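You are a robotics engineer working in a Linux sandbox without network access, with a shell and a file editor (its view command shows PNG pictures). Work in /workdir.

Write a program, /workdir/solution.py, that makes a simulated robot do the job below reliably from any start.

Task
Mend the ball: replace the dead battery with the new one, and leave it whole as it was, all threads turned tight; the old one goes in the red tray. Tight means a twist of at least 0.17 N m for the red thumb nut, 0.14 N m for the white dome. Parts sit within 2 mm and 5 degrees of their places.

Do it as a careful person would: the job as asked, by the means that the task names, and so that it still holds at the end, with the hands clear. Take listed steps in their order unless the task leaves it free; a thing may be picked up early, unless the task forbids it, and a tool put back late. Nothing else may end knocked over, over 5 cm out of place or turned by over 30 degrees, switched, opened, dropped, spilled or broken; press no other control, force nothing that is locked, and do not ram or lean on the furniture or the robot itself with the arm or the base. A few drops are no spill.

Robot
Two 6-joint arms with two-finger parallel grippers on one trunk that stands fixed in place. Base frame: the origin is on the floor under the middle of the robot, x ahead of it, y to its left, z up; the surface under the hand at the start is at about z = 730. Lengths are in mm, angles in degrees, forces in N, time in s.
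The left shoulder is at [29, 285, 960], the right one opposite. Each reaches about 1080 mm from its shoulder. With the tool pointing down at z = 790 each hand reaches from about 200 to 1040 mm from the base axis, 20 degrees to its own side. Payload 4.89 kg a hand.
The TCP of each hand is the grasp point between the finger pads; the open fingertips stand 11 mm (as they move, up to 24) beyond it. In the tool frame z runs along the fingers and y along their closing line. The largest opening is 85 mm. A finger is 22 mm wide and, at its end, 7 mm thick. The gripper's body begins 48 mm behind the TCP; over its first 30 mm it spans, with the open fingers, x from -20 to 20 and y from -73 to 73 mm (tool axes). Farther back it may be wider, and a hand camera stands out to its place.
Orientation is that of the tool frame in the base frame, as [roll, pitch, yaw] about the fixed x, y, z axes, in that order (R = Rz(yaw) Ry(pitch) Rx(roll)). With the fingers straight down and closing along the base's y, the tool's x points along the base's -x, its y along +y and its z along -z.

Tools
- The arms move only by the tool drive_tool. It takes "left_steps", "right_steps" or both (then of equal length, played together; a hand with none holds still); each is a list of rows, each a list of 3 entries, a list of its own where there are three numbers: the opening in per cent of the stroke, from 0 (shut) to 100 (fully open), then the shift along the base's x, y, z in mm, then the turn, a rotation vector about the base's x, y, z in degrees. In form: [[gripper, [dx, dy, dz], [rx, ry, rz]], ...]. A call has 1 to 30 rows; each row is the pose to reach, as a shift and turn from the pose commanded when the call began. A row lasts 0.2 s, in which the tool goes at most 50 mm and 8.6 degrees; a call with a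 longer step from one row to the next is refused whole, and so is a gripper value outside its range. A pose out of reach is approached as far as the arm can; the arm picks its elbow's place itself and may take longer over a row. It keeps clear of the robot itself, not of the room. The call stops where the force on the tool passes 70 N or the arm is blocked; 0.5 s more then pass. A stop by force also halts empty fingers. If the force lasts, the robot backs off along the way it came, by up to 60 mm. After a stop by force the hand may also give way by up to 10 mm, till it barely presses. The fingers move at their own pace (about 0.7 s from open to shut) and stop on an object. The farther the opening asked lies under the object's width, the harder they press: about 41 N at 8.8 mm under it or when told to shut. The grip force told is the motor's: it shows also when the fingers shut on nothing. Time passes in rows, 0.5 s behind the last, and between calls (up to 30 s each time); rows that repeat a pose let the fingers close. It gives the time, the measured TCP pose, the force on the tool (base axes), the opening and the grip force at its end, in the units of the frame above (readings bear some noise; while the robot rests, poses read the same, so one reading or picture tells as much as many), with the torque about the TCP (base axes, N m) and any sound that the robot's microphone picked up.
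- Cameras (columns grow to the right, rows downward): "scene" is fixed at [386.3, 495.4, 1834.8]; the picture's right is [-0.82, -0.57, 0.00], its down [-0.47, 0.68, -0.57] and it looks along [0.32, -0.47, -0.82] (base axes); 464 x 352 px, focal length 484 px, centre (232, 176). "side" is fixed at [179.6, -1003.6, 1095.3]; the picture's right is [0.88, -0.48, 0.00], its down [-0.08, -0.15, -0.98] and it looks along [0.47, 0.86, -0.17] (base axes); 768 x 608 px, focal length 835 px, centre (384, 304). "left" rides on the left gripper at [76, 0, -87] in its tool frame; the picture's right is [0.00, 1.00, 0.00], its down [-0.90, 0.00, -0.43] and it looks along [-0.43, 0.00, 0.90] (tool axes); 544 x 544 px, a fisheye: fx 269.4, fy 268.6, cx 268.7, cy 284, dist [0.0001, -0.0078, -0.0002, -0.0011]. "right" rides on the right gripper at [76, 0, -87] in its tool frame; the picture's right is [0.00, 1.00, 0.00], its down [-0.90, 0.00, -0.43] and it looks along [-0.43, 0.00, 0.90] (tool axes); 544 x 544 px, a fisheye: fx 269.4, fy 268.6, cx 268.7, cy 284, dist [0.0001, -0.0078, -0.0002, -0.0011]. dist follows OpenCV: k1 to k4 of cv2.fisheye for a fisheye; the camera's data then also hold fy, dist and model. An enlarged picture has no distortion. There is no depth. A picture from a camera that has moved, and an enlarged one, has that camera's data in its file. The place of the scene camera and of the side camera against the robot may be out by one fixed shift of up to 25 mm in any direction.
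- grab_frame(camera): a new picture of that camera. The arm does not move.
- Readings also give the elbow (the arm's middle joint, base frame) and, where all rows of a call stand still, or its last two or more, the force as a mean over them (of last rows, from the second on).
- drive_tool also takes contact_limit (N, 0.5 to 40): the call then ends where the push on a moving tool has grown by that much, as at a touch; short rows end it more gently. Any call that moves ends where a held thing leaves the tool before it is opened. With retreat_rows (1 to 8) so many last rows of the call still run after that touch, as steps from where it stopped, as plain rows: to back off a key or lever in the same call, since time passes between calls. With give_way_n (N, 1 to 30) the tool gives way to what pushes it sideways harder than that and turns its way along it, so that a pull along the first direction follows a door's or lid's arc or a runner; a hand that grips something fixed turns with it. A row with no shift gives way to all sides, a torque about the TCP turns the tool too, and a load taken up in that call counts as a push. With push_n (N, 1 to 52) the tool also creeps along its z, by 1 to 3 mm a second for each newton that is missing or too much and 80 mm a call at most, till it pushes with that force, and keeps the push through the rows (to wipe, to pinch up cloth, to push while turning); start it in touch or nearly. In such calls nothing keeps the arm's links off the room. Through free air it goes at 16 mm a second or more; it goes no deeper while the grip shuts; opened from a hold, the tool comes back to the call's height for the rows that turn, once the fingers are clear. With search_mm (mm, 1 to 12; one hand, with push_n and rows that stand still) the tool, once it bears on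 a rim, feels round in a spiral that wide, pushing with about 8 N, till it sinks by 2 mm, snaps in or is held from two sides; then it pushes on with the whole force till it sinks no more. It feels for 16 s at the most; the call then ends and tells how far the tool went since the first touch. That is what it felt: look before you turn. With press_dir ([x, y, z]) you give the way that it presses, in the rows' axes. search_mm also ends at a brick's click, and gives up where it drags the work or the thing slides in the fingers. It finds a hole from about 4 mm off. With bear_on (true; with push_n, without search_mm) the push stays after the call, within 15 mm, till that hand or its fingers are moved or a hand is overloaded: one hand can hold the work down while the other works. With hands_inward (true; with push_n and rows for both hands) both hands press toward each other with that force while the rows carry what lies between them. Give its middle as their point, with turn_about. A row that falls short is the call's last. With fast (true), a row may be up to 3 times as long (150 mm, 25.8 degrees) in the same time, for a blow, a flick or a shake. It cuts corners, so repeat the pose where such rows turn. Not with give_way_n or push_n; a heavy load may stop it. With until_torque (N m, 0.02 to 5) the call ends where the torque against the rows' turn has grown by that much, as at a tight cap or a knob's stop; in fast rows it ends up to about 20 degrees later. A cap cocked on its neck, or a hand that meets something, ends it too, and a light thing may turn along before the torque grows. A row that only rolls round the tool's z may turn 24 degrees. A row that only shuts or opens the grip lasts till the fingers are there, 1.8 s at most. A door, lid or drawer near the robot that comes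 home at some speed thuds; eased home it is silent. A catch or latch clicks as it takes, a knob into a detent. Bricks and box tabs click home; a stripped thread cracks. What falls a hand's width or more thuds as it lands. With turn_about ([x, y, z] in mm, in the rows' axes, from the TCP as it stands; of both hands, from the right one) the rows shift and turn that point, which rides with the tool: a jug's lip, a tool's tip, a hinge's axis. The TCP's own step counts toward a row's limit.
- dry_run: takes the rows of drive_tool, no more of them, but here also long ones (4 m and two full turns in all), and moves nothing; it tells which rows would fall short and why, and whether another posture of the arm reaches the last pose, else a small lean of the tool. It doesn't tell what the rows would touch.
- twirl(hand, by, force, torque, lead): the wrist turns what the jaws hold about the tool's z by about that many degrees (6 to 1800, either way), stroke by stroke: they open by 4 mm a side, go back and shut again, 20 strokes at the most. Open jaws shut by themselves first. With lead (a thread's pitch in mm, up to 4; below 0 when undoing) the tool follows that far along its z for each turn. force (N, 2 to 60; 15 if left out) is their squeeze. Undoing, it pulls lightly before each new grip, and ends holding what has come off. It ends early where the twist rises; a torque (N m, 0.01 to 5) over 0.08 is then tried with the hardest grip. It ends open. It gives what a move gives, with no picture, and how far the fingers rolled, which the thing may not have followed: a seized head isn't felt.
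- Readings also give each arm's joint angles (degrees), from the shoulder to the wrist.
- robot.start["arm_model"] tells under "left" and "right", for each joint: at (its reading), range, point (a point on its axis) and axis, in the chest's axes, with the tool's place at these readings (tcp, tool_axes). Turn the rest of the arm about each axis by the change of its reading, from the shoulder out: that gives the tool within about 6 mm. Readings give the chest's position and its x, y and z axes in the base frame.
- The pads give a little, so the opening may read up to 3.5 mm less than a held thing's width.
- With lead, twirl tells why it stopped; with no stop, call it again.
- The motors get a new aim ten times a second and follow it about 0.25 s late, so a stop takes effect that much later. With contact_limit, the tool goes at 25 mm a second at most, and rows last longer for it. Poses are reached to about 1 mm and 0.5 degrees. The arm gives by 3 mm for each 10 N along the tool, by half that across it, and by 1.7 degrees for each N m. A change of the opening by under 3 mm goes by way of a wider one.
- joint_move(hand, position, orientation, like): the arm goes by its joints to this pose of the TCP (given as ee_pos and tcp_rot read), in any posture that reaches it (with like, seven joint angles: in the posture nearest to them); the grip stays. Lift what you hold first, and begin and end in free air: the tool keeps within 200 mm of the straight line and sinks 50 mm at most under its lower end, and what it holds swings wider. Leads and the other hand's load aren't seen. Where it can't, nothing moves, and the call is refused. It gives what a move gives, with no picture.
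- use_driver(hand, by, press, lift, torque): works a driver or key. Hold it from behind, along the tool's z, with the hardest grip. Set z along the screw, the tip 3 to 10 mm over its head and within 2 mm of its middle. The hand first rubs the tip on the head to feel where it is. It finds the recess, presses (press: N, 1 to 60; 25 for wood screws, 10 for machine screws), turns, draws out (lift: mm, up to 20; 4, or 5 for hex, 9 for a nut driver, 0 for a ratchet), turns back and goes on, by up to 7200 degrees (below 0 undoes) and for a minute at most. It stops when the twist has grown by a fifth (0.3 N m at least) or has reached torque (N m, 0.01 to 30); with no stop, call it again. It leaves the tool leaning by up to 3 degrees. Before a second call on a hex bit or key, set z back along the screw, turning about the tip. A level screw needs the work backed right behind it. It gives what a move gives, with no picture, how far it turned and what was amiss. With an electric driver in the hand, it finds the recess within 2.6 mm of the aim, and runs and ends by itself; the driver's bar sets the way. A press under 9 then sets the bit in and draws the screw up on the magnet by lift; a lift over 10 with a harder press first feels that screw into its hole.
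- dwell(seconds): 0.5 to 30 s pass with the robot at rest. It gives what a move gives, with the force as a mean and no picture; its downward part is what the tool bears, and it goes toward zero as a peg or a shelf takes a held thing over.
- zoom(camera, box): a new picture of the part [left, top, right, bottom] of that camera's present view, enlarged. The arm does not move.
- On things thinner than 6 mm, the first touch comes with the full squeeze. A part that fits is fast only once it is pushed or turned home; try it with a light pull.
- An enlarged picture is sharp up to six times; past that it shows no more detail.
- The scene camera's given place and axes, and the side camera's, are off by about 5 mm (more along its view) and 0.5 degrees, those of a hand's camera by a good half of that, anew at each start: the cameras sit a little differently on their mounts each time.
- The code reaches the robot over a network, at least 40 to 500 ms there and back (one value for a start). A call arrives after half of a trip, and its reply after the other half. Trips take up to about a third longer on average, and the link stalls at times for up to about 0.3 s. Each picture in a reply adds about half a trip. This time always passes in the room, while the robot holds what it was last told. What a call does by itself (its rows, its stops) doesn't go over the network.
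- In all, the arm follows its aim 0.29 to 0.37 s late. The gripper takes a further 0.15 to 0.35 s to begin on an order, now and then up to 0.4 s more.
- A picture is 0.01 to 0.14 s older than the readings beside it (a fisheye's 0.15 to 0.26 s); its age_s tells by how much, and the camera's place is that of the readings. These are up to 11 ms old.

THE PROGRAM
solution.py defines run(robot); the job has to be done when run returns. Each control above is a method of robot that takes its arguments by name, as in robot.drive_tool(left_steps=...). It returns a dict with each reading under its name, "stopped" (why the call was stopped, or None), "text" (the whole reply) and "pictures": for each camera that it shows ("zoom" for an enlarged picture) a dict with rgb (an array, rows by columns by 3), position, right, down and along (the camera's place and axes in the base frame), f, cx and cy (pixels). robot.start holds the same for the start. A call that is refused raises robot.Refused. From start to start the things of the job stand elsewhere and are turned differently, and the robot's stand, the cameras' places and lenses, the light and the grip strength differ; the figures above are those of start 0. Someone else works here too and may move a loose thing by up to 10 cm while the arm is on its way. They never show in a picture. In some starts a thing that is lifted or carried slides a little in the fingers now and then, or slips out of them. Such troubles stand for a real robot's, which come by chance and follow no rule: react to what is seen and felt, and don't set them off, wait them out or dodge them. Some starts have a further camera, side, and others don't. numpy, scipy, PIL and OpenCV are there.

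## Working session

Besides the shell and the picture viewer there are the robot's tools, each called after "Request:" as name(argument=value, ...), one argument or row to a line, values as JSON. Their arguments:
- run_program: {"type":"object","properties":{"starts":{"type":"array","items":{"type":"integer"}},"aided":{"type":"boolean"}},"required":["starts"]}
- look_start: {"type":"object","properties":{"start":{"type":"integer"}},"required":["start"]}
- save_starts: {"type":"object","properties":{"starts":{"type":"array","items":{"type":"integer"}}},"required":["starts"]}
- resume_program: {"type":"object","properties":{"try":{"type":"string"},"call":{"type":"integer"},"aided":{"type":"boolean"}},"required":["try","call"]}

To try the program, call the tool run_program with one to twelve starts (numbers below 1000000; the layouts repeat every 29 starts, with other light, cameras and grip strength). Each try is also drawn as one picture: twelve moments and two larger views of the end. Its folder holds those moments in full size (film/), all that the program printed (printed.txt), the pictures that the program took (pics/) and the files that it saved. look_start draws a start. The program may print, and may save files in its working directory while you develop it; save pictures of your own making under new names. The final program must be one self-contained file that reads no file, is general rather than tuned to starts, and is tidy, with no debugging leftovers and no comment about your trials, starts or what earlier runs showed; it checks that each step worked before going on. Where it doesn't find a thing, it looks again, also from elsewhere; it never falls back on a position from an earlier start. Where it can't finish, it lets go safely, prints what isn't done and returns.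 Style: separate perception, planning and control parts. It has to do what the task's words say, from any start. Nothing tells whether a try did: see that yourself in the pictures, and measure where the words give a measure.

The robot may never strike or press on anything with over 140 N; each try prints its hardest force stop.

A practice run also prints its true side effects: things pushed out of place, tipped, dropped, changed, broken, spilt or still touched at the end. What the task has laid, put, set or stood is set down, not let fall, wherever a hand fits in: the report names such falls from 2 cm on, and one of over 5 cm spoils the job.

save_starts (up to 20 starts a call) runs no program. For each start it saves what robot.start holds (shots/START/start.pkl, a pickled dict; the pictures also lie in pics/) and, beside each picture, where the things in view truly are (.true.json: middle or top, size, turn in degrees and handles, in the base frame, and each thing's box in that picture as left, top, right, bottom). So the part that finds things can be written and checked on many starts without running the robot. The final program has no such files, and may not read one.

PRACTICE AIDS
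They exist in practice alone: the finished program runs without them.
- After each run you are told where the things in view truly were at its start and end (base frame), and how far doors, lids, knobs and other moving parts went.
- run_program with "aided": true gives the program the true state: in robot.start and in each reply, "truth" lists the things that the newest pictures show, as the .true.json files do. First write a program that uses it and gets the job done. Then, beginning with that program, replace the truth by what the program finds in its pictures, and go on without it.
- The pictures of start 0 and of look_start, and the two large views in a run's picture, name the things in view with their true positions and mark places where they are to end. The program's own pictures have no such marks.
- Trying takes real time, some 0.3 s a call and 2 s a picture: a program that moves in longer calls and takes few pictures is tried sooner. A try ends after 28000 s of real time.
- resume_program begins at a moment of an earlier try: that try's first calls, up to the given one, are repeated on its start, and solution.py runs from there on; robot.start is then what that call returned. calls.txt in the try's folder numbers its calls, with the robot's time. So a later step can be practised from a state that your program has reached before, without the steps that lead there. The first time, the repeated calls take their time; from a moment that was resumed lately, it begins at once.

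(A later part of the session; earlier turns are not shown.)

Request:
run_program(
  starts=[300,301,302,303,304,305,306,307,308,309,310,311],
)

```text
start 300: the program ran to its end; ended at 1425 s after 464 calls; force stops 0; side effects: none; picture: runs/043_start300/film.png
truly, at the start (base frame, mm): new battery middle [851.0, 190.0, 744.0], turned 132.0 degrees; white dome middle [821.0, -10.0, 836.0], turned -90.0 degrees; ball scrap top [821.0, -190.0, 734.0], turned -90.0 degrees; blue plug middle [651.0, 369.0, 736.0], turned 90.0 degrees; yellow plug middle [696.0, 359.0, 736.0], turned 90.0 degrees; grey plug middle [741.0, 374.0, 736.0], turned -90.0 degrees; green plug middle [786.0, 363.0, 736.0], turned 90.0 degrees; ball robot middle [821.0, -10.0, 790.0], turned -90.0 degrees; blue blade fuse middle [610.0, -418.0, 749.0], turned 0.0 degrees; grey terminal plug middle [662.0, -418.0, 748.0], turned -90.0 degrees
truly, at the end (base frame, mm): new battery middle [793.0, -10.0, 805.0], turned -91.0 degrees; white dome middle [821.0, -10.0, 836.0], turned 38.0 degrees; dead battery middle [821.0, -190.0, 748.0], turned -90.0 degrees; ball scrap top [821.0, -190.0, 734.0], turned -90.0 degrees; blue blade fuse middle [610.0, -418.0, 749.0], turned 0.0 degrees; green terminal plug middle [608.0, -472.0, 748.0], turned -90.0 degrees; grey terminal plug middle [662.0, -418.0, 748.0], turned -90.0 degrees; round buzzer middle [664.0, -472.0, 749.0], turned -90.0 degrees; blue plug middle [651.0, 369.0, 736.0], turned 90.0 degrees; plug-in relay middle [718.0, -418.0, 752.0], turned 0.0 degrees; kitting plate middle [691.0, -445.0, 738.0], turned -90.0 degrees; red blade fuse middle [718.0, -472.0, 749.0], turned 0.0 degrees; yellow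 plug middle [696.0, 359.0, 736.0], turned 90.0 degrees; grey plug middle [741.0, 374.0, 736.0], turned -90.0 degrees; radio controller middle [773.0, -445.0, 747.0], turned -90.0 degrees; green plug middle [786.0, 363.0, 736.0], turned 90.0 degrees
Trying again: the white dome slipped out.
The red thumb nut is turned tight with 0.40 N m.
The white dome is turned tight with 0.30 N m.
The ball is mended.

start 301: the program ran to its end; ended at 1305 s after 449 calls; force stops 0; side effects: none; picture: runs/043_start301/film.png
truly, at the start (base frame, mm): new battery middle [703.0, 116.0, 744.0], turned 154.0 degrees; white dome middle [821.0, 140.0, 836.0], turned -90.0 degrees; ball scrap top [821.0, -40.0, 734.0], turned -90.0 degrees; blue blade fuse middle [610.0, -268.0, 749.0], turned 0.0 degrees; grey terminal plug middle [662.0, -268.0, 748.0], turned -90.0 degrees; plug-in relay middle [718.0, -268.0, 752.0], turned 0.0 degrees; green terminal plug middle [608.0, -322.0, 748.0], turned -90.0 degrees; round buzzer middle [664.0, -322.0, 749.0], turned -90.0 degrees; kitting plate middle [691.0, -295.0, 738.0], turned -90.0 degrees; red blade fuse middle [718.0, -322.0, 749.0], turned 0.0 degrees; radio controller middle [773.0, -295.0, 747.0], turned -90.0 degrees; red tray middle [821.0, -40.0, 744.0], turned -90.0 degrees
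truly, at the end (base frame, mm): new battery middle [793.0, 140.0, 805.0], turned -91.0 degrees; electronics deck middle [821.0, 140.0, 828.0], turned -91.0 degrees; red thumb nut middle [821.0, 140.0, 842.0], turned -155.0 degrees; white dome middle [821.0, 140.0, 836.0], turned -76.0 degrees; dead battery middle [821.0, -40.0, 748.0], turned 90.0 degrees; ball scrap top [821.0, -40.0, 734.0], turned -90.0 degrees; green terminal plug middle [608.0, -322.0, 748.0], turned -90.0 degrees; blue blade fuse middle [610.0, -268.0, 749.0], turned 0.0 degrees; round buzzer middle [664.0, -322.0, 749.0], turned -90.0 degrees; grey terminal plug middle [662.0, -268.0, 748.0], turned -90.0 degrees; red blade fuse middle [718.0, -322.0, 749.0], turned 0.0 degrees; yellow plug middle [696.0, 509.0, 736.0], turned 90.0 degrees; kitting plate middle [691.0, -295.0, 738.0], turned -90.0 degrees; plug-in relay middle [718.0, -268.0, 752.0], turned 0.0 degrees; orange terminal plug middle [623.0, -658.0, 748.0], turned -90.0 degrees; grey plug middle [741.0, 524.0, 736.0], turned -90.0 degrees
The red thumb nut is turned tight with 0.35 N m.
The white dome is turned tight with 0.54 N m.
The ball is mended.

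start 302: the program ran to its end; ended at 369 s after 124 calls; force stops 0; side effects: none; picture: runs/043_start302/film.png
truly, at the start (base frame, mm): new battery middle [663.0, 53.0, 744.0], turned -119.0 degrees; white dome middle [821.0, 90.0, 836.0], turned -90.0 degrees; ball scrap top [821.0, -90.0, 734.0], turned -90.0 degrees; blue blade fuse middle [610.0, -318.0, 749.0], turned 0.0 degrees; grey terminal plug middle [662.0, -318.0, 748.0], turned -90.0 degrees; green terminal plug middle [608.0, -372.0, 748.0], turned -90.0 degrees; plug-in relay middle [718.0, -318.0, 752.0], turned 0.0 degrees; round buzzer middle [664.0, -372.0, 749.0], turned -90.0 degrees; blue plug middle [651.0, 469.0, 736.0], turned 90.0 degrees; kitting plate middle [691.0, -345.0, 738.0], turned -90.0 degrees; yellow plug middle [696.0, 459.0, 736.0], turned 90.0 degrees; red blade fuse middle [718.0, -372.0, 749.0], turned 0.0 degrees; grey plug middle [741.0, 474.0, 736.0], turned -90.0 degrees; radio controller middle [773.0, -345.0, 747.0], turned -90.0 degrees
truly, at the end (base frame, mm): new battery middle [663.0, 53.0, 744.0], turned -119.0 degrees; electronics deck middle [821.0, 90.0, 828.0], turned -89.0 degrees; red thumb nut middle [821.0, 90.0, 842.0], turned -89.0 degrees; white dome middle [831.0, 378.0, 766.0], turned -12.0 degrees; dead battery middle [793.0, 90.0, 805.0], turned -89.0 degrees; ball scrap top [821.0, -90.0, 734.0], turned -90.0 degrees; green terminal plug middle [608.0, -372.0, 748.0], turned -90.0 degrees; blue blade fuse middle [610.0, -318.0, 749.0], turned 0.0 degrees; round buzzer middle [664.0, -372.0, 749.0], turned -90.0 degrees; blue plug middle [651.0, 469.0, 736.0], turned 90.0 degrees; grey terminal plug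 middle [662.0, -318.0, 748.0], turned -90.0 degrees; yellow plug middle [696.0, 459.0, 736.0], turned 90.0 degrees; red blade fuse middle [718.0, -372.0, 749.0], turned 0.0 degrees; kitting plate middle [691.0, -345.0, 738.0], turned -90.0 degrees; plug-in relay middle [718.0, -318.0, 752.0], turned 0.0 degrees; grey plug middle [741.0, 474.0, 736.0], turned -90.0 degrees
Trying again: the white dome slipped out.
Stopped: the white dome is nowhere to be seen.
Not done: take off the white dome, take off the red thumb nut, take off the deck, put the dead battery in the tray, fit the new battery, fit the deck, fit the red thumb nut, fit the white dome, see that the dead battery lies in the tray.

start 303: the program ran to its end; ended at 1278 s after 427 calls; force stops 0; side effects: none; picture: runs/043_start303/film.png
truly, at the start (base frame, mm): new battery middle [682.0, 166.0, 744.0], turned -123.0 degrees; white dome middle [771.0, -60.0, 836.0], turned -90.0 degrees; ball scrap top [771.0, -240.0, 734.0], turned -90.0 degrees; blue blade fuse middle [560.0, -468.0, 749.0], turned 0.0 degrees; grey terminal plug middle [612.0, -468.0, 748.0], turned -90.0 degrees; plug-in relay middle [668.0, -468.0, 752.0], turned 0.0 degrees; green terminal plug middle [558.0, -522.0, 748.0], turned -90.0 degrees; round buzzer middle [614.0, -522.0, 749.0], turned -90.0 degrees; kitting plate middle [641.0, -495.0, 738.0], turned -90.0 degrees; red blade fuse middle [668.0, -522.0, 749.0], turned 0.0 degrees; red tray middle [771.0, -240.0, 744.0], turned -90.0 degrees; radio controller middle [723.0, -495.0, 747.0], turned -90.0 degrees; blue plug middle [601.0, 319.0, 736.0], turned 90.0 degrees; yellow plug middle [646.0, 309.0, 736.0], turned 90.0 degrees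; grey plug middle [691.0, 324.0, 736.0], turned -90.0 degrees; green plug middle [736.0, 313.0, 736.0], turned 90.0 degrees
truly, at the end (base frame, mm): new battery middle [743.0, -60.0, 805.0], turned -91.0 degrees; white dome middle [771.0, -60.0, 836.0], turned -88.0 degrees; dead battery middle [771.0, -240.0, 748.0], turned -90.0 degrees; ball scrap top [771.0, -240.0, 734.0], turned -90.0 degrees; blue blade fuse middle [560.0, -468.0, 749.0], turned 0.0 degrees; green terminal plug middle [558.0, -522.0, 748.0], turned -90.0 degrees; grey terminal plug middle [612.0, -468.0, 748.0], turned -90.0 degrees; round buzzer middle [614.0, -522.0, 749.0], turned -90.0 degrees; plug-in relay middle [668.0, -468.0, 752.0], turned 0.0 degrees; blue plug middle [601.0, 319.0, 736.0], turned 90.0 degrees; kitting plate middle [641.0, -495.0, 738.0], turned -90.0 degrees; red blade fuse middle [668.0, -522.0, 749.0], turned 0.0 degrees; yellow plug middle [646.0, 309.0, 736.0], turned 90.0 degrees; grey plug middle [691.0, 324.0, 736.0], turned -90.0 degrees; radio controller middle [723.0, -495.0, 747.0], turned -90.0 degrees; green plug middle [736.0, 313.0, 736.0], turned 90.0 degrees
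The red thumb nut is turned tight with 0.40 N m.
The white dome is turned tight with 0.48 N m.
The ball is mended.

start 304: the program ran to its end; ended at 1261 s after 414 calls; force stops 0; side effects: none; picture: runs/043_start304/film.png
truly, at the start (base frame, mm): new battery middle [718.0, 149.0, 744.0], turned -91.0 degrees; white dome middle [821.0, -10.0, 836.0], turned -90.0 degrees; ball scrap top [821.0, -190.0, 734.0], turned -90.0 degrees; blue plug middle [651.0, 369.0, 736.0], turned 90.0 degrees; yellow plug middle [696.0, 359.0, 736.0], turned 90.0 degrees; grey plug middle [741.0, 374.0, 736.0], turned -90.0 degrees; green plug middle [786.0, 363.0, 736.0], turned 90.0 degrees; blue blade fuse middle [610.0, -418.0, 749.0], turned 0.0 degrees; grey terminal plug middle [662.0, -418.0, 748.0], turned -90.0 degrees; green terminal plug middle [608.0, -472.0, 748.0], turned -90.0 degrees; plug-in relay middle [718.0, -418.0, 752.0], turned 0.0 degrees; round buzzer middle [664.0, -472.0, 749.0], turned -90.0 degrees; ball robot middle [821.0, -10.0, 790.0], turned -90.0 degrees
truly, at the end (base frame, mm): new battery middle [793.0, -10.0, 805.0], turned -92.0 degrees; white dome middle [821.0, -10.0, 836.0], turned 69.0 degrees; dead battery middle [821.0, -190.0, 748.0], turned -90.0 degrees; ball scrap top [821.0, -190.0, 734.0], turned -90.0 degrees; blue blade fuse middle [610.0, -418.0, 749.0], turned 0.0 degrees; green terminal plug middle [608.0, -472.0, 748.0], turned -90.0 degrees; grey terminal plug middle [662.0, -418.0, 748.0], turned -90.0 degrees; round buzzer middle [664.0, -472.0, 749.0], turned -90.0 degrees; blue plug middle [651.0, 369.0, 736.0], turned 90.0 degrees; plug-in relay middle [718.0, -418.0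, 752.0], turned 0.0 degrees; kitting plate middle [691.0, -445.0, 738.0], turned -90.0 degrees; red blade fuse middle [718.0, -472.0, 749.0], turned 0.0 degrees; yellow plug middle [696.0, 359.0, 736.0], turned 90.0 degrees; grey plug middle [741.0, 374.0, 736.0], turned -90.0 degrees; radio controller middle [773.0, -445.0, 747.0], turned -90.0 degrees; green plug middle [786.0, 363.0, 736.0], turned 90.0 degrees
The red thumb nut is turned tight with 0.43 N m.
The white dome is turned tight with 0.23 N m.
The ball is mended.

start 305: the program ran to its end; ended at 1629 s after 563 calls; force stops 0; side effects: none; picture: runs/043_start305/film.png
truly, at the start (base frame, mm): new battery middle [949.0, 210.0, 744.0], turned 63.0 degrees; white dome middle [871.0, 90.0, 836.0], turned -90.0 degrees; ball scrap top [871.0, -90.0, 734.0], turned -90.0 degrees; blue plug middle [701.0, 469.0, 736.0], turned 90.0 degrees; yellow plug middle [746.0, 459.0, 736.0], turned 90.0 degrees; grey plug middle [791.0, 474.0, 736.0], turned -90.0 degrees; green plug middle [836.0, 463.0, 736.0], turned 90.0 degrees; blue blade fuse middle [660.0, -318.0, 749.0], turned 0.0 degrees; grey terminal plug middle [712.0, -318.0, 748.0], turned -90.0 degrees; green terminal plug middle [658.0, -372.0, 748.0], turned -90.0 degrees; plug-in relay middle [768.0, -318.0, 752.0], turned 0.0 degrees; round buzzer middle [714.0, -372.0, 749.0], turned -90.0 degrees; kitting plate middle [741.0, -345.0, 738.0], turned -90.0 degrees; ball robot middle [871.0, 90.0, 790.0], turned -90.0 degrees
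truly, at the end (base frame, mm): new battery middle [843.0, 90.0, 805.0], turned -91.0 degrees; electronics deck middle [871.0, 89.0, 828.0], turned -91.0 degrees; red thumb nut middle [871.0, 90.0, 842.0], turned -113.0 degrees; white dome middle [871.0, 90.0, 836.0], turned -86.0 degrees; dead battery middle [871.0, -91.0, 742.0], turned -90.0 degrees; ball scrap top [871.0, -90.0, 734.0], turned -90.0 degrees; green terminal plug middle [658.0, -372.0, 748.0], turned -90.0 degrees; blue blade fuse middle [660.0, -318.0, 749.0], turned 0.0 degrees; round buzzer middle [714.0, -372.0, 749.0], turned -90.0 degrees; blue plug middle [701.0, 469.0, 736.0], turned 90.0 degrees; grey terminal plug middle [712.0, -318.0, 748.0], turned -90.0 degrees; yellow plug middle [746.0, 459.0, 736.0], turned 90.0 degrees; red blade fuse middle [768.0, -372.0, 749.0], turned 0.0 degrees; kitting plate middle [741.0, -345.0, 738.0], turned -90.0 degrees; plug-in relay middle [768.0, -318.0, 752.0], turned 0.0 degrees; grey plug middle [791.0, 474.0, 736.0], turned -90.0 degrees
Trying again: the dead battery slipped out.
Trying again: the new battery slipped out.
The red thumb nut is turned tight with 0.40 N m.
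The white dome is turned tight with 0.26 N m.
The ball is mended.

start 306: the program ran to its end; ended at 1252 s after 398 calls; force stops 0; side effects: none; picture: runs/043_start306/film.png
truly, at the start (base frame, mm): new battery middle [816.0, 80.0, 744.0], turned -47.0 degrees; white dome middle [821.0, -60.0, 836.0], turned -90.0 degrees; ball scrap top [821.0, -240.0, 734.0], turned -90.0 degrees; plug-in relay middle [718.0, -468.0, 752.0], turned 0.0 degrees; grey terminal plug middle [663.0, -468.0, 748.0], turned -90.0 degrees; blue blade fuse middle [610.0, -468.0, 749.0], turned 0.0 degrees; red tray middle [821.0, -240.0, 744.0], turned -90.0 degrees; radio controller middle [773.0, -495.0, 747.0], turned -90.0 degrees; round buzzer middle [664.0, -522.0, 749.0], turned -90.0 degrees; red blade fuse middle [718.0, -522.0, 749.0], turned 0.0 degrees; kitting plate middle [691.0, -495.0, 738.0], turned -90.0 degrees; green terminal plug middle [609.0, -522.0, 748.0], turned -90.0 degrees; blue plug middle [651.0, 319.0, 736.0], turned 90.0 degrees; yellow plug middle [696.0, 309.0, 736.0], turned 90.0 degrees; ball robot middle [821.0, -60.0, 790.0], turned -90.0 degrees; grey plug middle [741.0, 324.0, 736.0], turned -90.0 degrees
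truly, at the end (base frame, mm): new battery middle [793.0, -60.0, 805.0], turned -91.0 degrees; white dome middle [821.0, -60.0, 836.0], turned -100.0 degrees; dead battery middle [821.0, -240.0, 748.0], turned -90.0 degrees; ball scrap top [821.0, -240.0, 734.0], turned -90.0 degrees; blue blade fuse middle [610.0, -468.0, 749.0], turned 0.0 degrees; green terminal plug middle [609.0, -522.0, 748.0], turned -90.0 degrees; grey terminal plug middle [663.0, -468.0, 748.0], turned -90.0 degrees; round buzzer middle [664.0, -522.0, 749.0], turned -90.0 degrees; blue plug middle [651.0, 319.0, 736.0], turned 90.0 degrees; plug-in relay middle [718.0, -468.0, 752.0], turned 0.0 degrees; kitting plate middle [691.0, -495.0, 738.0], turned -90.0 degrees; red blade fuse middle [718.0, -522.0, 749.0], turned 0.0 degrees; yellow plug middle [696.0, 309.0, 736.0], turned 90.0 degrees; grey plug middle [741.0, 324.0, 736.0], turned -90.0 degrees; radio controller middle [773.0, -495.0, 747.0], turned -90.0 degrees; green plug middle [786.0, 313.0, 736.0], turned 90.0 degrees
The red thumb nut is turned tight with 0.44 N m.
The white dome is turned tight with 0.40 N m.
The ball is mended.

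start 307: the program ran to its end; ended at 1307 s after 443 calls; force stops 0; side effects: none; picture: runs/043_start307/film.png
truly, at the start (base frame, mm): new battery middle [675.0, 174.0, 744.0], turned 89.0 degrees; white dome middle [771.0, 40.0, 836.0], turned -90.0 degrees; ball scrap top [771.0, -140.0, 734.0], turned -90.0 degrees; blue blade fuse middle [560.0, -368.0, 749.0], turned 0.0 degrees; blue plug middle [601.0, 419.0, 736.0], turned 90.0 degrees; grey terminal plug middle [612.0, -368.0, 748.0], turned -90.0 degrees; yellow plug middle [646.0, 409.0, 736.0], turned 90.0 degrees; plug-in relay middle [668.0, -368.0, 752.0], turned 0.0 degrees; grey plug middle [691.0, 424.0, 736.0], turned -90.0 degrees; green terminal plug middle [558.0, -422.0, 748.0], turned -90.0 degrees; round buzzer middle [614.0, -422.0, 749.0], turned -90.0 degrees; kitting plate middle [641.0, -395.0, 738.0], turned -90.0 degrees; green plug middle [736.0, 413.0, 736.0], turned 90.0 degrees; red tray middle [771.0, -140.0, 744.0], turned -90.0 degrees; ball robot middle [771.0, 40.0, 790.0], turned -90.0 degrees; red blade fuse middle [668.0, -422.0, 749.0], turned 0.0 degrees
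truly, at the end (base frame, mm): new battery middle [743.0, 40.0, 805.0], turned -91.0 degrees; electronics deck middle [771.0, 40.0, 828.0], turned -91.0 degrees; red thumb nut middle [771.0, 40.0, 842.0], turned -133.0 degrees; white dome middle [771.0, 40.0, 836.0], turned -82.0 degrees; dead battery middle [771.0, -140.0, 748.0], turned 90.0 degrees; ball scrap top [771.0, -140.0, 734.0], turned -90.0 degrees; green terminal plug middle [558.0, -422.0, 748.0], turned -90.0 degrees; blue blade fuse middle [560.0, -368.0, 749.0], turned 0.0 degrees; round buzzer middle [614.0, -422.0, 749.0], turned -90.0 degrees; grey terminal plug middle [612.0, -368.0, 748.0], turned -90.0 degrees; blue plug middle [601.0, 419.0, 736.0], turned 90.0 degrees; red blade fuse middle [668.0, -422.0, 749.0], turned 0.0 degrees; plug-in relay middle [668.0, -368.0, 752.0], turned 0.0 degrees; yellow plug middle [646.0, 409.0, 736.0], turned 90.0 degrees; kitting plate middle [641.0, -395.0, 738.0], turned -90.0 degrees; grey plug middle [691.0, 424.0, 736.0], turned -90.0 degrees
The red thumb nut is turned tight with 0.39 N m.
The white dome is turned tight with 0.24 N m.
The ball is mended.

start 308: the program ran to its end; ended at 1269 s after 451 calls; force stops 0; side effects: none; picture: runs/043_start308/film.png
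truly, at the start (base frame, mm): new battery middle [778.0, 161.0, 744.0], turned -87.0 degrees; white dome middle [771.0, 40.0, 836.0], turned -90.0 degrees; ball scrap top [771.0, -140.0, 734.0], turned -90.0 degrees; plug-in relay middle [668.0, -368.0, 752.0], turned 0.0 degrees; radio controller middle [723.0, -395.0, 747.0], turned -90.0 degrees; grey terminal plug middle [612.0, -368.0, 748.0], turned -90.0 degrees; red blade fuse middle [668.0, -422.0, 749.0], turned 0.0 degrees; kitting plate middle [641.0, -395.0, 738.0], turned -90.0 degrees; blue blade fuse middle [560.0, -368.0, 749.0], turned 0.0 degrees; round buzzer middle [614.0, -422.0, 749.0], turned -90.0 degrees; red tray middle [771.0, -140.0, 744.0], turned -90.0 degrees; green terminal plug middle [558.0, -422.0, 748.0], turned -90.0 degrees; yellow plug middle [646.0, 409.0, 736.0], turned 90.0 degrees; blue plug middle [601.0, 419.0, 736.0], turned 90.0 degrees; grey plug middle [691.0, 424.0, 736.0], turned -90.0 degrees; green plug middle [736.0, 413.0, 736.0], turned 90.0 degrees
truly, at the end (base frame, mm): new battery middle [743.0, 41.0, 805.0], turned -91.0 degrees; electronics deck middle [771.0, 40.0, 828.0], turned -92.0 degrees; red thumb nut middle [771.0, 40.0, 842.0], turned -89.0 degrees; white dome middle [771.0, 40.0, 836.0], turned -94.0 degrees; dead battery middle [771.0, -140.0, 748.0], turned 90.0 degrees; ball scrap top [771.0, -140.0, 734.0], turned -90.0 degrees; green terminal plug middle [558.0, -422.0, 748.0], turned -90.0 degrees; blue blade fuse middle [560.0, -368.0, 749.0], turned 0.0 degrees; round buzzer middle [614.0, -422.0, 749.0], turned -90.0 degrees; grey terminal plug middle [612.0, -368.0, 748.0], turned -90.0 degrees; blue plug middle [601.0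, 419.0, 736.0], turned 90.0 degrees; red blade fuse middle [668.0, -422.0, 749.0], turned 0.0 degrees; plug-in relay middle [668.0, -368.0, 752.0], turned 0.0 degrees; yellow plug middle [646.0, 409.0, 736.0], turned 90.0 degrees; kitting plate middle [641.0, -395.0, 738.0], turned -90.0 degrees; grey plug middle [691.0, 424.0, 736.0], turned -90.0 degrees
Trying again: the red thumb nut isn't where it was.
The red thumb nut is turned tight with 0.41 N m.
The white dome is turned tight with 0.32 N m.
The ball is mended.

start 309: the program ran to its end; ended at 1286 s after 434 calls; force stops 0; side effects: none; picture: runs/043_start309/film.png
truly, at the start (base frame, mm): new battery middle [780.0, 152.0, 744.0], turned -134.0 degrees; white dome middle [771.0, 40.0, 836.0], turned -90.0 degrees; ball scrap top [771.0, -140.0, 734.0], turned -90.0 degrees; yellow plug middle [646.0, 409.0, 736.0], turned 90.0 degrees; grey plug middle [691.0, 424.0, 736.0], turned -90.0 degrees; blue plug middle [601.0, 419.0, 736.0], turned 90.0 degrees; green plug middle [736.0, 413.0, 736.0], turned 90.0 degrees; blue blade fuse middle [560.0, -368.0, 749.0], turned 0.0 degrees; grey terminal plug middle [612.0, -368.0, 748.0], turned -90.0 degrees; plug-in relay middle [668.0, -368.0, 752.0], turned 0.0 degrees; red tray middle [771.0, -140.0, 744.0], turned -90.0 degrees; green terminal plug middle [558.0, -422.0, 748.0], turned -90.0 degrees; round buzzer middle [614.0, -422.0, 749.0], turned -90.0 degrees; kitting plate middle [641.0, -395.0, 738.0], turned -90.0 degrees; ball robot middle [771.0, 40.0, 790.0], turned -90.0 degrees; red blade fuse middle [668.0, -422.0, 749.0], turned 0.0 degrees
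truly, at the end (base frame, mm): new battery middle [743.0, 41.0, 805.0], turned -91.0 degrees; electronics deck middle [771.0, 41.0, 828.0], turned -91.0 degrees; red thumb nut middle [771.0, 40.0, 842.0], turned -130.0 degrees; white dome middle [771.0, 40.0, 836.0], turned -90.0 degrees; dead battery middle [770.0, -140.0, 748.0], turned 90.0 degrees; ball scrap top [771.0, -140.0, 734.0], turned -90.0 degrees; green terminal plug middle [558.0, -422.0, 748.0], turned -90.0 degrees; blue blade fuse middle [560.0, -368.0, 749.0], turned 0.0 degrees; round buzzer middle [614.0, -422.0, 749.0], turned -90.0 degrees; grey terminal plug middle [612.0, -368.0, 748.0], turned -90.0 degrees; blue plug middle [601.0, 419.0, 736.0], turned 90.0 degrees; red blade fuse middle [668.0, -422.0, 749.0], turned 0.0 degrees; plug-in relay middle [668.0, -368.0, 752.0], turned 0.0 degrees; yellow plug middle [646.0, 409.0, 736.0], turned 90.0 degrees; kitting plate middle [641.0, -395.0, 738.0], turned -90.0 degrees; grey plug middle [691.0, 424.0, 736.0], turned -90.0 degrees
The red thumb nut is turned tight with 0.36 N m.
The white dome is turned tight with 0.21 N m.
The ball is mended.

start 310: the program ran to its end; ended at 1404 s after 448 calls; force stops 0; side effects: none; picture: runs/043_start310/film.png
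truly, at the start (base frame, mm): new battery middle [783.0, 271.0, 744.0], turned 54.0 degrees; white dome middle [821.0, 90.0, 836.0], turned -90.0 degrees; ball scrap top [673.0, 227.0, 734.0], turned 71.0 degrees; blue blade fuse middle [610.0, -318.0, 749.0], turned 0.0 degrees; grey terminal plug middle [662.0, -318.0, 748.0], turned -90.0 degrees; blue plug middle [651.0, 469.0, 736.0], turned 90.0 degrees; yellow plug middle [696.0, 459.0, 736.0], turned 90.0 degrees; green terminal plug middle [608.0, -372.0, 748.0], turned -90.0 degrees; red tray middle [673.0, 227.0, 744.0], turned 71.0 degrees; plug-in relay middle [718.0, -318.0, 752.0], turned 0.0 degrees; round buzzer middle [664.0, -372.0, 749.0], turned -90.0 degrees; grey plug middle [741.0, 474.0, 736.0], turned -90.0 degrees; kitting plate middle [691.0, -345.0, 738.0], turned -90.0 degrees; red blade fuse middle [718.0, -372.0, 749.0], turned 0.0 degrees; green plug middle [786.0, 463.0, 736.0], turned 90.0 degrees
truly, at the end (base frame, mm): new battery middle [793.0, 91.0, 805.0], turned -91.0 degrees; electronics deck middle [821.0, 90.0, 828.0], turned -91.0 degrees; red thumb nut middle [821.0, 90.0, 842.0], turned -119.0 degrees; white dome middle [821.0, 90.0, 836.0], turned -98.0 degrees; dead battery middle [672.0, 227.0, 748.0], turned 71.0 degrees; ball scrap top [673.0, 227.0, 734.0], turned 71.0 degrees; green terminal plug middle [608.0, -372.0, 748.0], turned -90.0 degrees; blue blade fuse middle [610.0, -318.0, 749.0], turned 0.0 degrees; round buzzer middle [664.0, -372.0, 749.0], turned -90.0 degrees; blue plug middle [651.0, 469.0, 736.0], turned 90.0 degrees; grey terminal plug middle [662.0, -318.0, 748.0], turned -90.0 degrees; yellow plug middle [696.0, 459.0, 736.0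], turned 90.0 degrees; red blade fuse middle [718.0, -372.0, 749.0], turned 0.0 degrees; kitting plate middle [691.0, -345.0, 738.0], turned -90.0 degrees; plug-in relay middle [718.0, -318.0, 752.0], turned 0.0 degrees; grey plug middle [741.0, 474.0, 736.0], turned -90.0 degrees
Trying again: the red thumb nut slipped out.
Trying again: stopped in row 1 (left hand): the held thing left the tool; the commanded pose is now the measured one.
The red thumb nut is turned tight with 0.38 N m.
The white dome is turned tight with 0.28 N m.
The ball is mended.

start 311: the program ran to its end; ended at 1336 s after 440 calls; force stops 0; side effects: none; picture: runs/043_start311/film.png
truly, at the start (base frame, mm): new battery middle [636.0, 51.0, 744.0], turned -50.0 degrees; white dome middle [771.0, -10.0, 836.0], turned -90.0 degrees; ball scrap top [771.0, -190.0, 734.0], turned -90.0 degrees; blue blade fuse middle [560.0, -418.0, 749.0], turned 0.0 degrees; grey terminal plug middle [612.0, -418.0, 748.0], turned -90.0 degrees; plug-in relay middle [668.0, -418.0, 752.0], turned 0.0 degrees; red tray middle [771.0, -190.0, 744.0], turned -90.0 degrees; green terminal plug middle [558.0, -472.0, 748.0], turned -90.0 degrees; round buzzer middle [614.0, -472.0, 749.0], turned -90.0 degrees; kitting plate middle [641.0, -445.0, 738.0], turned -90.0 degrees; red blade fuse middle [668.0, -472.0, 749.0], turned 0.0 degrees; blue plug middle [601.0, 369.0, 736.0], turned 90.0 degrees; radio controller middle [723.0, -445.0, 747.0], turned -90.0 degrees; ball robot middle [771.0, -10.0, 790.0], turned -90.0 degrees; yellow plug middle [646.0, 359.0, 736.0], turned 90.0 degrees; grey plug middle [691.0, 374.0, 736.0], turned -90.0 degrees
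truly, at the end (base frame, mm): new battery middle [743.0, -10.0, 805.0], turned -91.0 degrees; white dome middle [771.0, -10.0, 836.0], turned -81.0 degrees; dead battery middle [771.0, -190.0, 748.0], turned -90.0 degrees; ball scrap top [771.0, -190.0, 734.0], turned -90.0 degrees; blue blade fuse middle [560.0, -418.0, 749.0], turned 0.0 degrees; green terminal plug middle [558.0, -472.0, 748.0], turned -90.0 degrees; grey terminal plug middle [612.0, -418.0, 748.0], turned -90.0 degrees; round buzzer middle [614.0, -472.0, 749.0], turned -90.0 degrees; blue plug middle [601.0, 369.0, 736.0], turned 90.0 degrees; plug-in relay middle [668.0, -418.0, 752.0], turned 0.0 degrees; red blade fuse middle [668.0, -472.0, 749.0], turned 0.0 degrees; kitting plate middle [641.0, -445.0, 738.0], turned -90.0 degrees; yellow plug middle [646.0, 359.0, 736.0], turned 90.0 degrees; grey plug middle [691.0, 374.0, 736.0], turned -90.0 degrees; radio controller middle [723.0, -445.0, 747.0], turned -90.0 degrees; green plug middle [736.0, 363.0, 736.0], turned 90.0 degrees
The red thumb nut is turned tight with 0.35 N m.
The white dome is turned tight with 0.42 N m.
The ball is mended.
```

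```bash
cd /workdir; tail -72 runs/043_start302/calls.txt | cut -c1-90 | paste - - - ; ls runs/043_start302/pics/*.png | xargs -n1 basename | tail -42 | tr '\n' ' '
```

```text
53 109.4 s drive_tool	54 112.5 s drive_tool	55 112.5 s zoom
56 115.7 s drive_tool	57 115.7 s zoom	58 154.7 s twirl
59 155.9 s drive_tool	60 157.4 s drive_tool	61 158.9 s dwell
62 160.6 s drive_tool	63 162.2 s dwell	64 162.2 s grab_frame
65 166.4 s drive_tool	66 167.7 s drive_tool	67 174.2 s drive_tool
68 174.2 s zoom	69 178.6 s drive_tool	70 178.6 s zoom
71 184.7 s grab_frame	72 190.1 s drive_tool	73 194.9 s drive_tool
74 195.0 s zoom	75 199.3 s drive_tool	76 199.3 s zoom
77 210.6 s drive_tool	78 215.7 s drive_tool	79 215.7 s grab_frame
80 221.2 s drive_tool	81 226.1 s drive_tool	82 227.9 s drive_tool
83 228.0 s zoom	84 232.3 s drive_tool	85 232.3 s zoom
86 244.2 s drive_tool	87 250.7 s drive_tool	88 250.7 s zoom
89 255.0 s drive_tool	90 255.1 s zoom	91 266.0 s drive_tool
92 266.1 s grab_frame	93 270.5 s drive_tool	94 270.6 s grab_frame
95 275.2 s drive_tool	96 275.3 s grab_frame	97 280.5 s drive_tool
98 283.2 s drive_tool	99 283.2 s zoom	100 287.6 s drive_tool
101 287.7 s zoom	102 299.8 s drive_tool	103 300.7 s drive_tool
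104 300.7 s grab_frame	105 306.0 s drive_tool	106 310.5 s drive_tool
107 310.6 s zoom	108 314.9 s drive_tool	109 314.9 s zoom
110 327.4 s drive_tool	111 327.4 s zoom	112 331.8 s drive_tool
113 331.8 s zoom	114 343.4 s drive_tool	115 345.4 s drive_tool
116 345.5 s grab_frame	117 350.6 s drive_tool	118 352.3 s drive_tool
119 352.3 s grab_frame	120 357.0 s drive_tool	121 361.8 s drive_tool
122 361.9 s grab_frame	123 367.2 s drive_tool	124 369.2 s drive_tool
023_zoom.png 024_left.png 034_zoom.png 035_right.png 037_zoom.png 040_zoom.png 042_zoom.png 045_zoom.png 046_right.png 047_right.png 053_zoom.png 056_zoom.png 059_zoom.png 061_zoom.png 064_zoom.png 066_zoom.png 070_zoom.png 073_zoom.png 081_left.png 086_zoom.png 089_zoom.png 090_left.png 094_zoom.png 096_zoom.png 100_left.png 105_zoom.png 107_zoom.png 111_zoom.png 113_zoom.png 116_left.png 118_left.png 120_left.png 124_zoom.png 126_zoom.png 130_left.png 133_zoom.png 135_zoom.png 138_zoom.png 140_zoom.png 144_left.png 147_left.png 150_right.png 
```

View /workdir/runs/043_start302/film.png

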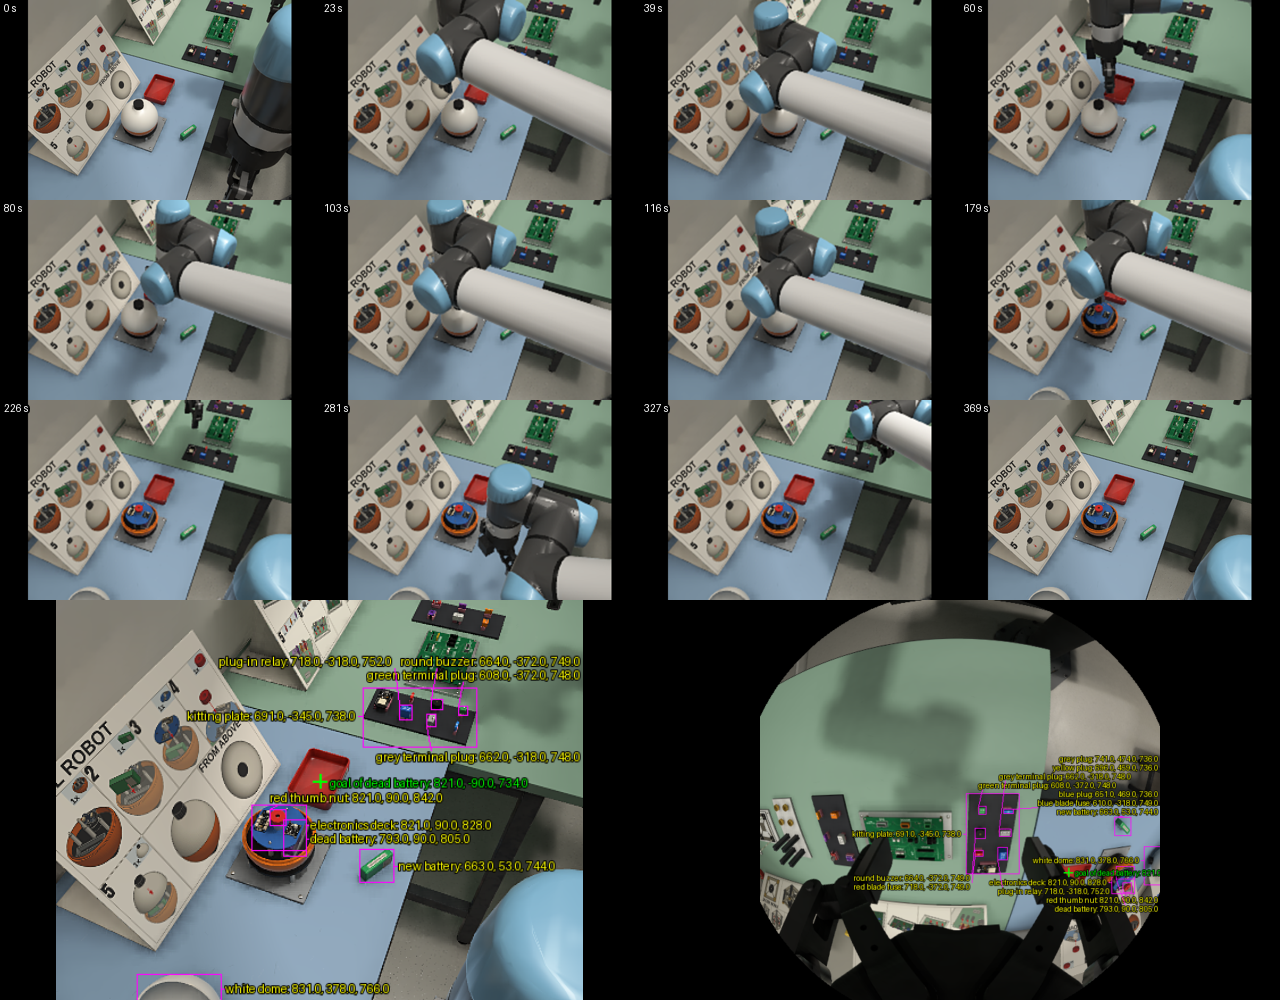

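```bash
cd /workdir; ls runs/043_start302/pics | head -200; cat runs/043_start302/printed.txt; sed -n 55,160p runs/043_start302/calls.txt | cut -c1-200
```

```text
000_left.json
000_left.png
000_right.json
000_right.png
000_scene.json
000_scene.png
000_side.json
000_side.png
002_left.json
002_left.png
003_left.json
003_left.png
005_right.json
005_right.png
006_right.json
006_right.png
012_zoom.json
012_zoom.png
013_left.json
013_left.png
015_zoom.json
015_zoom.png
018_zoom.json
018_zoom.png
020_zoom.json
020_zoom.png
023_zoom.json
023_zoom.png
024_left.json
024_left.png
034_zoom.json
034_zoom.png
035_right.json
035_right.png
037_zoom.json
037_zoom.png
040_zoom.json
040_zoom.png
042_zoom.json
042_zoom.png
045_zoom.json
045_zoom.png
046_right.json
046_right.png
047_right.json
047_right.png
053_zoom.json
053_zoom.png
056_zoom.json
056_zoom.png
059_zoom.json
059_zoom.png
061_zoom.json
061_zoom.png
064_zoom.json
064_zoom.png
066_zoom.json
066_zoom.png
070_zoom.json
070_zoom.png
073_zoom.json
073_zoom.png
081_left.json
081_left.png
086_zoom.json
086_zoom.png
089_zoom.json
089_zoom.png
090_left.json
090_left.png
094_zoom.json
094_zoom.png
096_zoom.json
096_zoom.png
100_left.json
100_left.png
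105_zoom.json
105_zoom.png
107_zoom.json
107_zoom.png
111_zoom.json
111_zoom.png
113_zoom.json
113_zoom.png
116_left.json
116_left.png
118_left.json
118_left.png
120_left.json
120_left.png
124_zoom.json
124_zoom.png
126_zoom.json
126_zoom.png
130_left.json
130_left.png
133_zoom.json
133_zoom.png
135_zoom.json
135_zoom.png
138_zoom.json
138_zoom.png
140_zoom.json
140_zoom.png
144_left.json
144_left.png
147_left.json
147_left.png
150_right.json
150_right.png
Trying again: the white dome slipped out.
Stopped: the white dome is nowhere to be seen.
Not done: take off the white dome, take off the red thumb nut, take off the deck, put the dead battery in the tray, fit the new battery, fit the deck, fit the red thumb nut, fit the white dome, see that the dead battery lies in the tray.
55 112.5 s zoom
56 115.7 s drive_tool
57 115.7 s zoom
58 154.7 s twirl
59 155.9 s drive_tool
60 157.4 s drive_tool
61 158.9 s dwell
62 160.6 s drive_tool
63 162.2 s dwell
64 162.2 s grab_frame
65 166.4 s drive_tool
66 167.7 s drive_tool
67 174.2 s drive_tool
68 174.2 s zoom
69 178.6 s drive_tool
70 178.6 s zoom
71 184.7 s grab_frame
72 190.1 s drive_tool
73 194.9 s drive_tool
74 195.0 s zoom
75 199.3 s drive_tool
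76 199.3 s zoom
77 210.6 s drive_tool
78 215.7 s drive_tool
79 215.7 s grab_frame
80 221.2 s drive_tool
81 226.1 s drive_tool
82 227.9 s drive_tool
83 228.0 s zoom
84 232.3 s drive_tool
85 232.3 s zoom
86 244.2 s drive_tool
87 250.7 s drive_tool
88 250.7 s zoom
89 255.0 s drive_tool
90 255.1 s zoom
91 266.0 s drive_tool
92 266.1 s grab_frame
93 270.5 s drive_tool
94 270.6 s grab_frame
95 275.2 s drive_tool
96 275.3 s grab_frame
97 280.5 s drive_tool
98 283.2 s drive_tool
99 283.2 s zoom
100 287.6 s drive_tool
101 287.7 s zoom
102 299.8 s drive_tool
103 300.7 s drive_tool
104 300.7 s grab_frame
105 306.0 s drive_tool
106 310.5 s drive_tool
107 310.6 s zoom
108 314.9 s drive_tool
109 314.9 s zoom
110 327.4 s drive_tool
111 327.4 s zoom
112 331.8 s drive_tool
113 331.8 s zoom
114 343.4 s drive_tool
115 345.4 s drive_tool
116 345.5 s grab_frame
117 350.6 s drive_tool
118 352.3 s drive_tool
119 352.3 s grab_frame
120 357.0 s drive_tool
121 361.8 s drive_tool
122 361.9 s grab_frame
123 367.2 s drive_tool
124 369.2 s drive_tool
```

```bash
cd /workdir; wc -l src/*.py; cmp <(cat src/a_geometry.py) dev/keep/v5/a_geometry.py && echo same
```

```text
  102 src/a_geometry.py
  180 src/b_things.py
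  357 src/c_perception.py
  336 src/d_planning.py
  593 src/e_control.py
 1568 total
same
```

```bash
cd /workdir; mkdir -p /tmp/v; python3 - <<'E'
from PIL import Image, ImageDraw
names=['081_left','090_left','100_left','116_left','118_left','120_left','130_left','144_left','147_left']
W=544
im=Image.new('RGB',(W*3,W*3))
for i,n in enumerate(names):
    p=Image.open(f'runs/043_start302/pics/{n}.png').convert('RGB').resize((W,W))
    ImageDraw.Draw(p).text((5,5),n,fill=(255,0,0))
    im.paste(p,((i%3)*W,(i//3)*W))
im.save('/tmp/v/o.png')
E
ls runs/043_start302 runs/043_start302/film
```

```text
runs/043_start302:
calls.txt
film
film.png
pics
printed.txt
solution.py

runs/043_start302/film:
00_0s.png
01_23s.png
02_39s.png
03_60s.png
04_80s.png
05_103s.png
06_116s.png
07_179s.png
08_226s.png
09_281s.png
10_327s.png
11_369s.png
```

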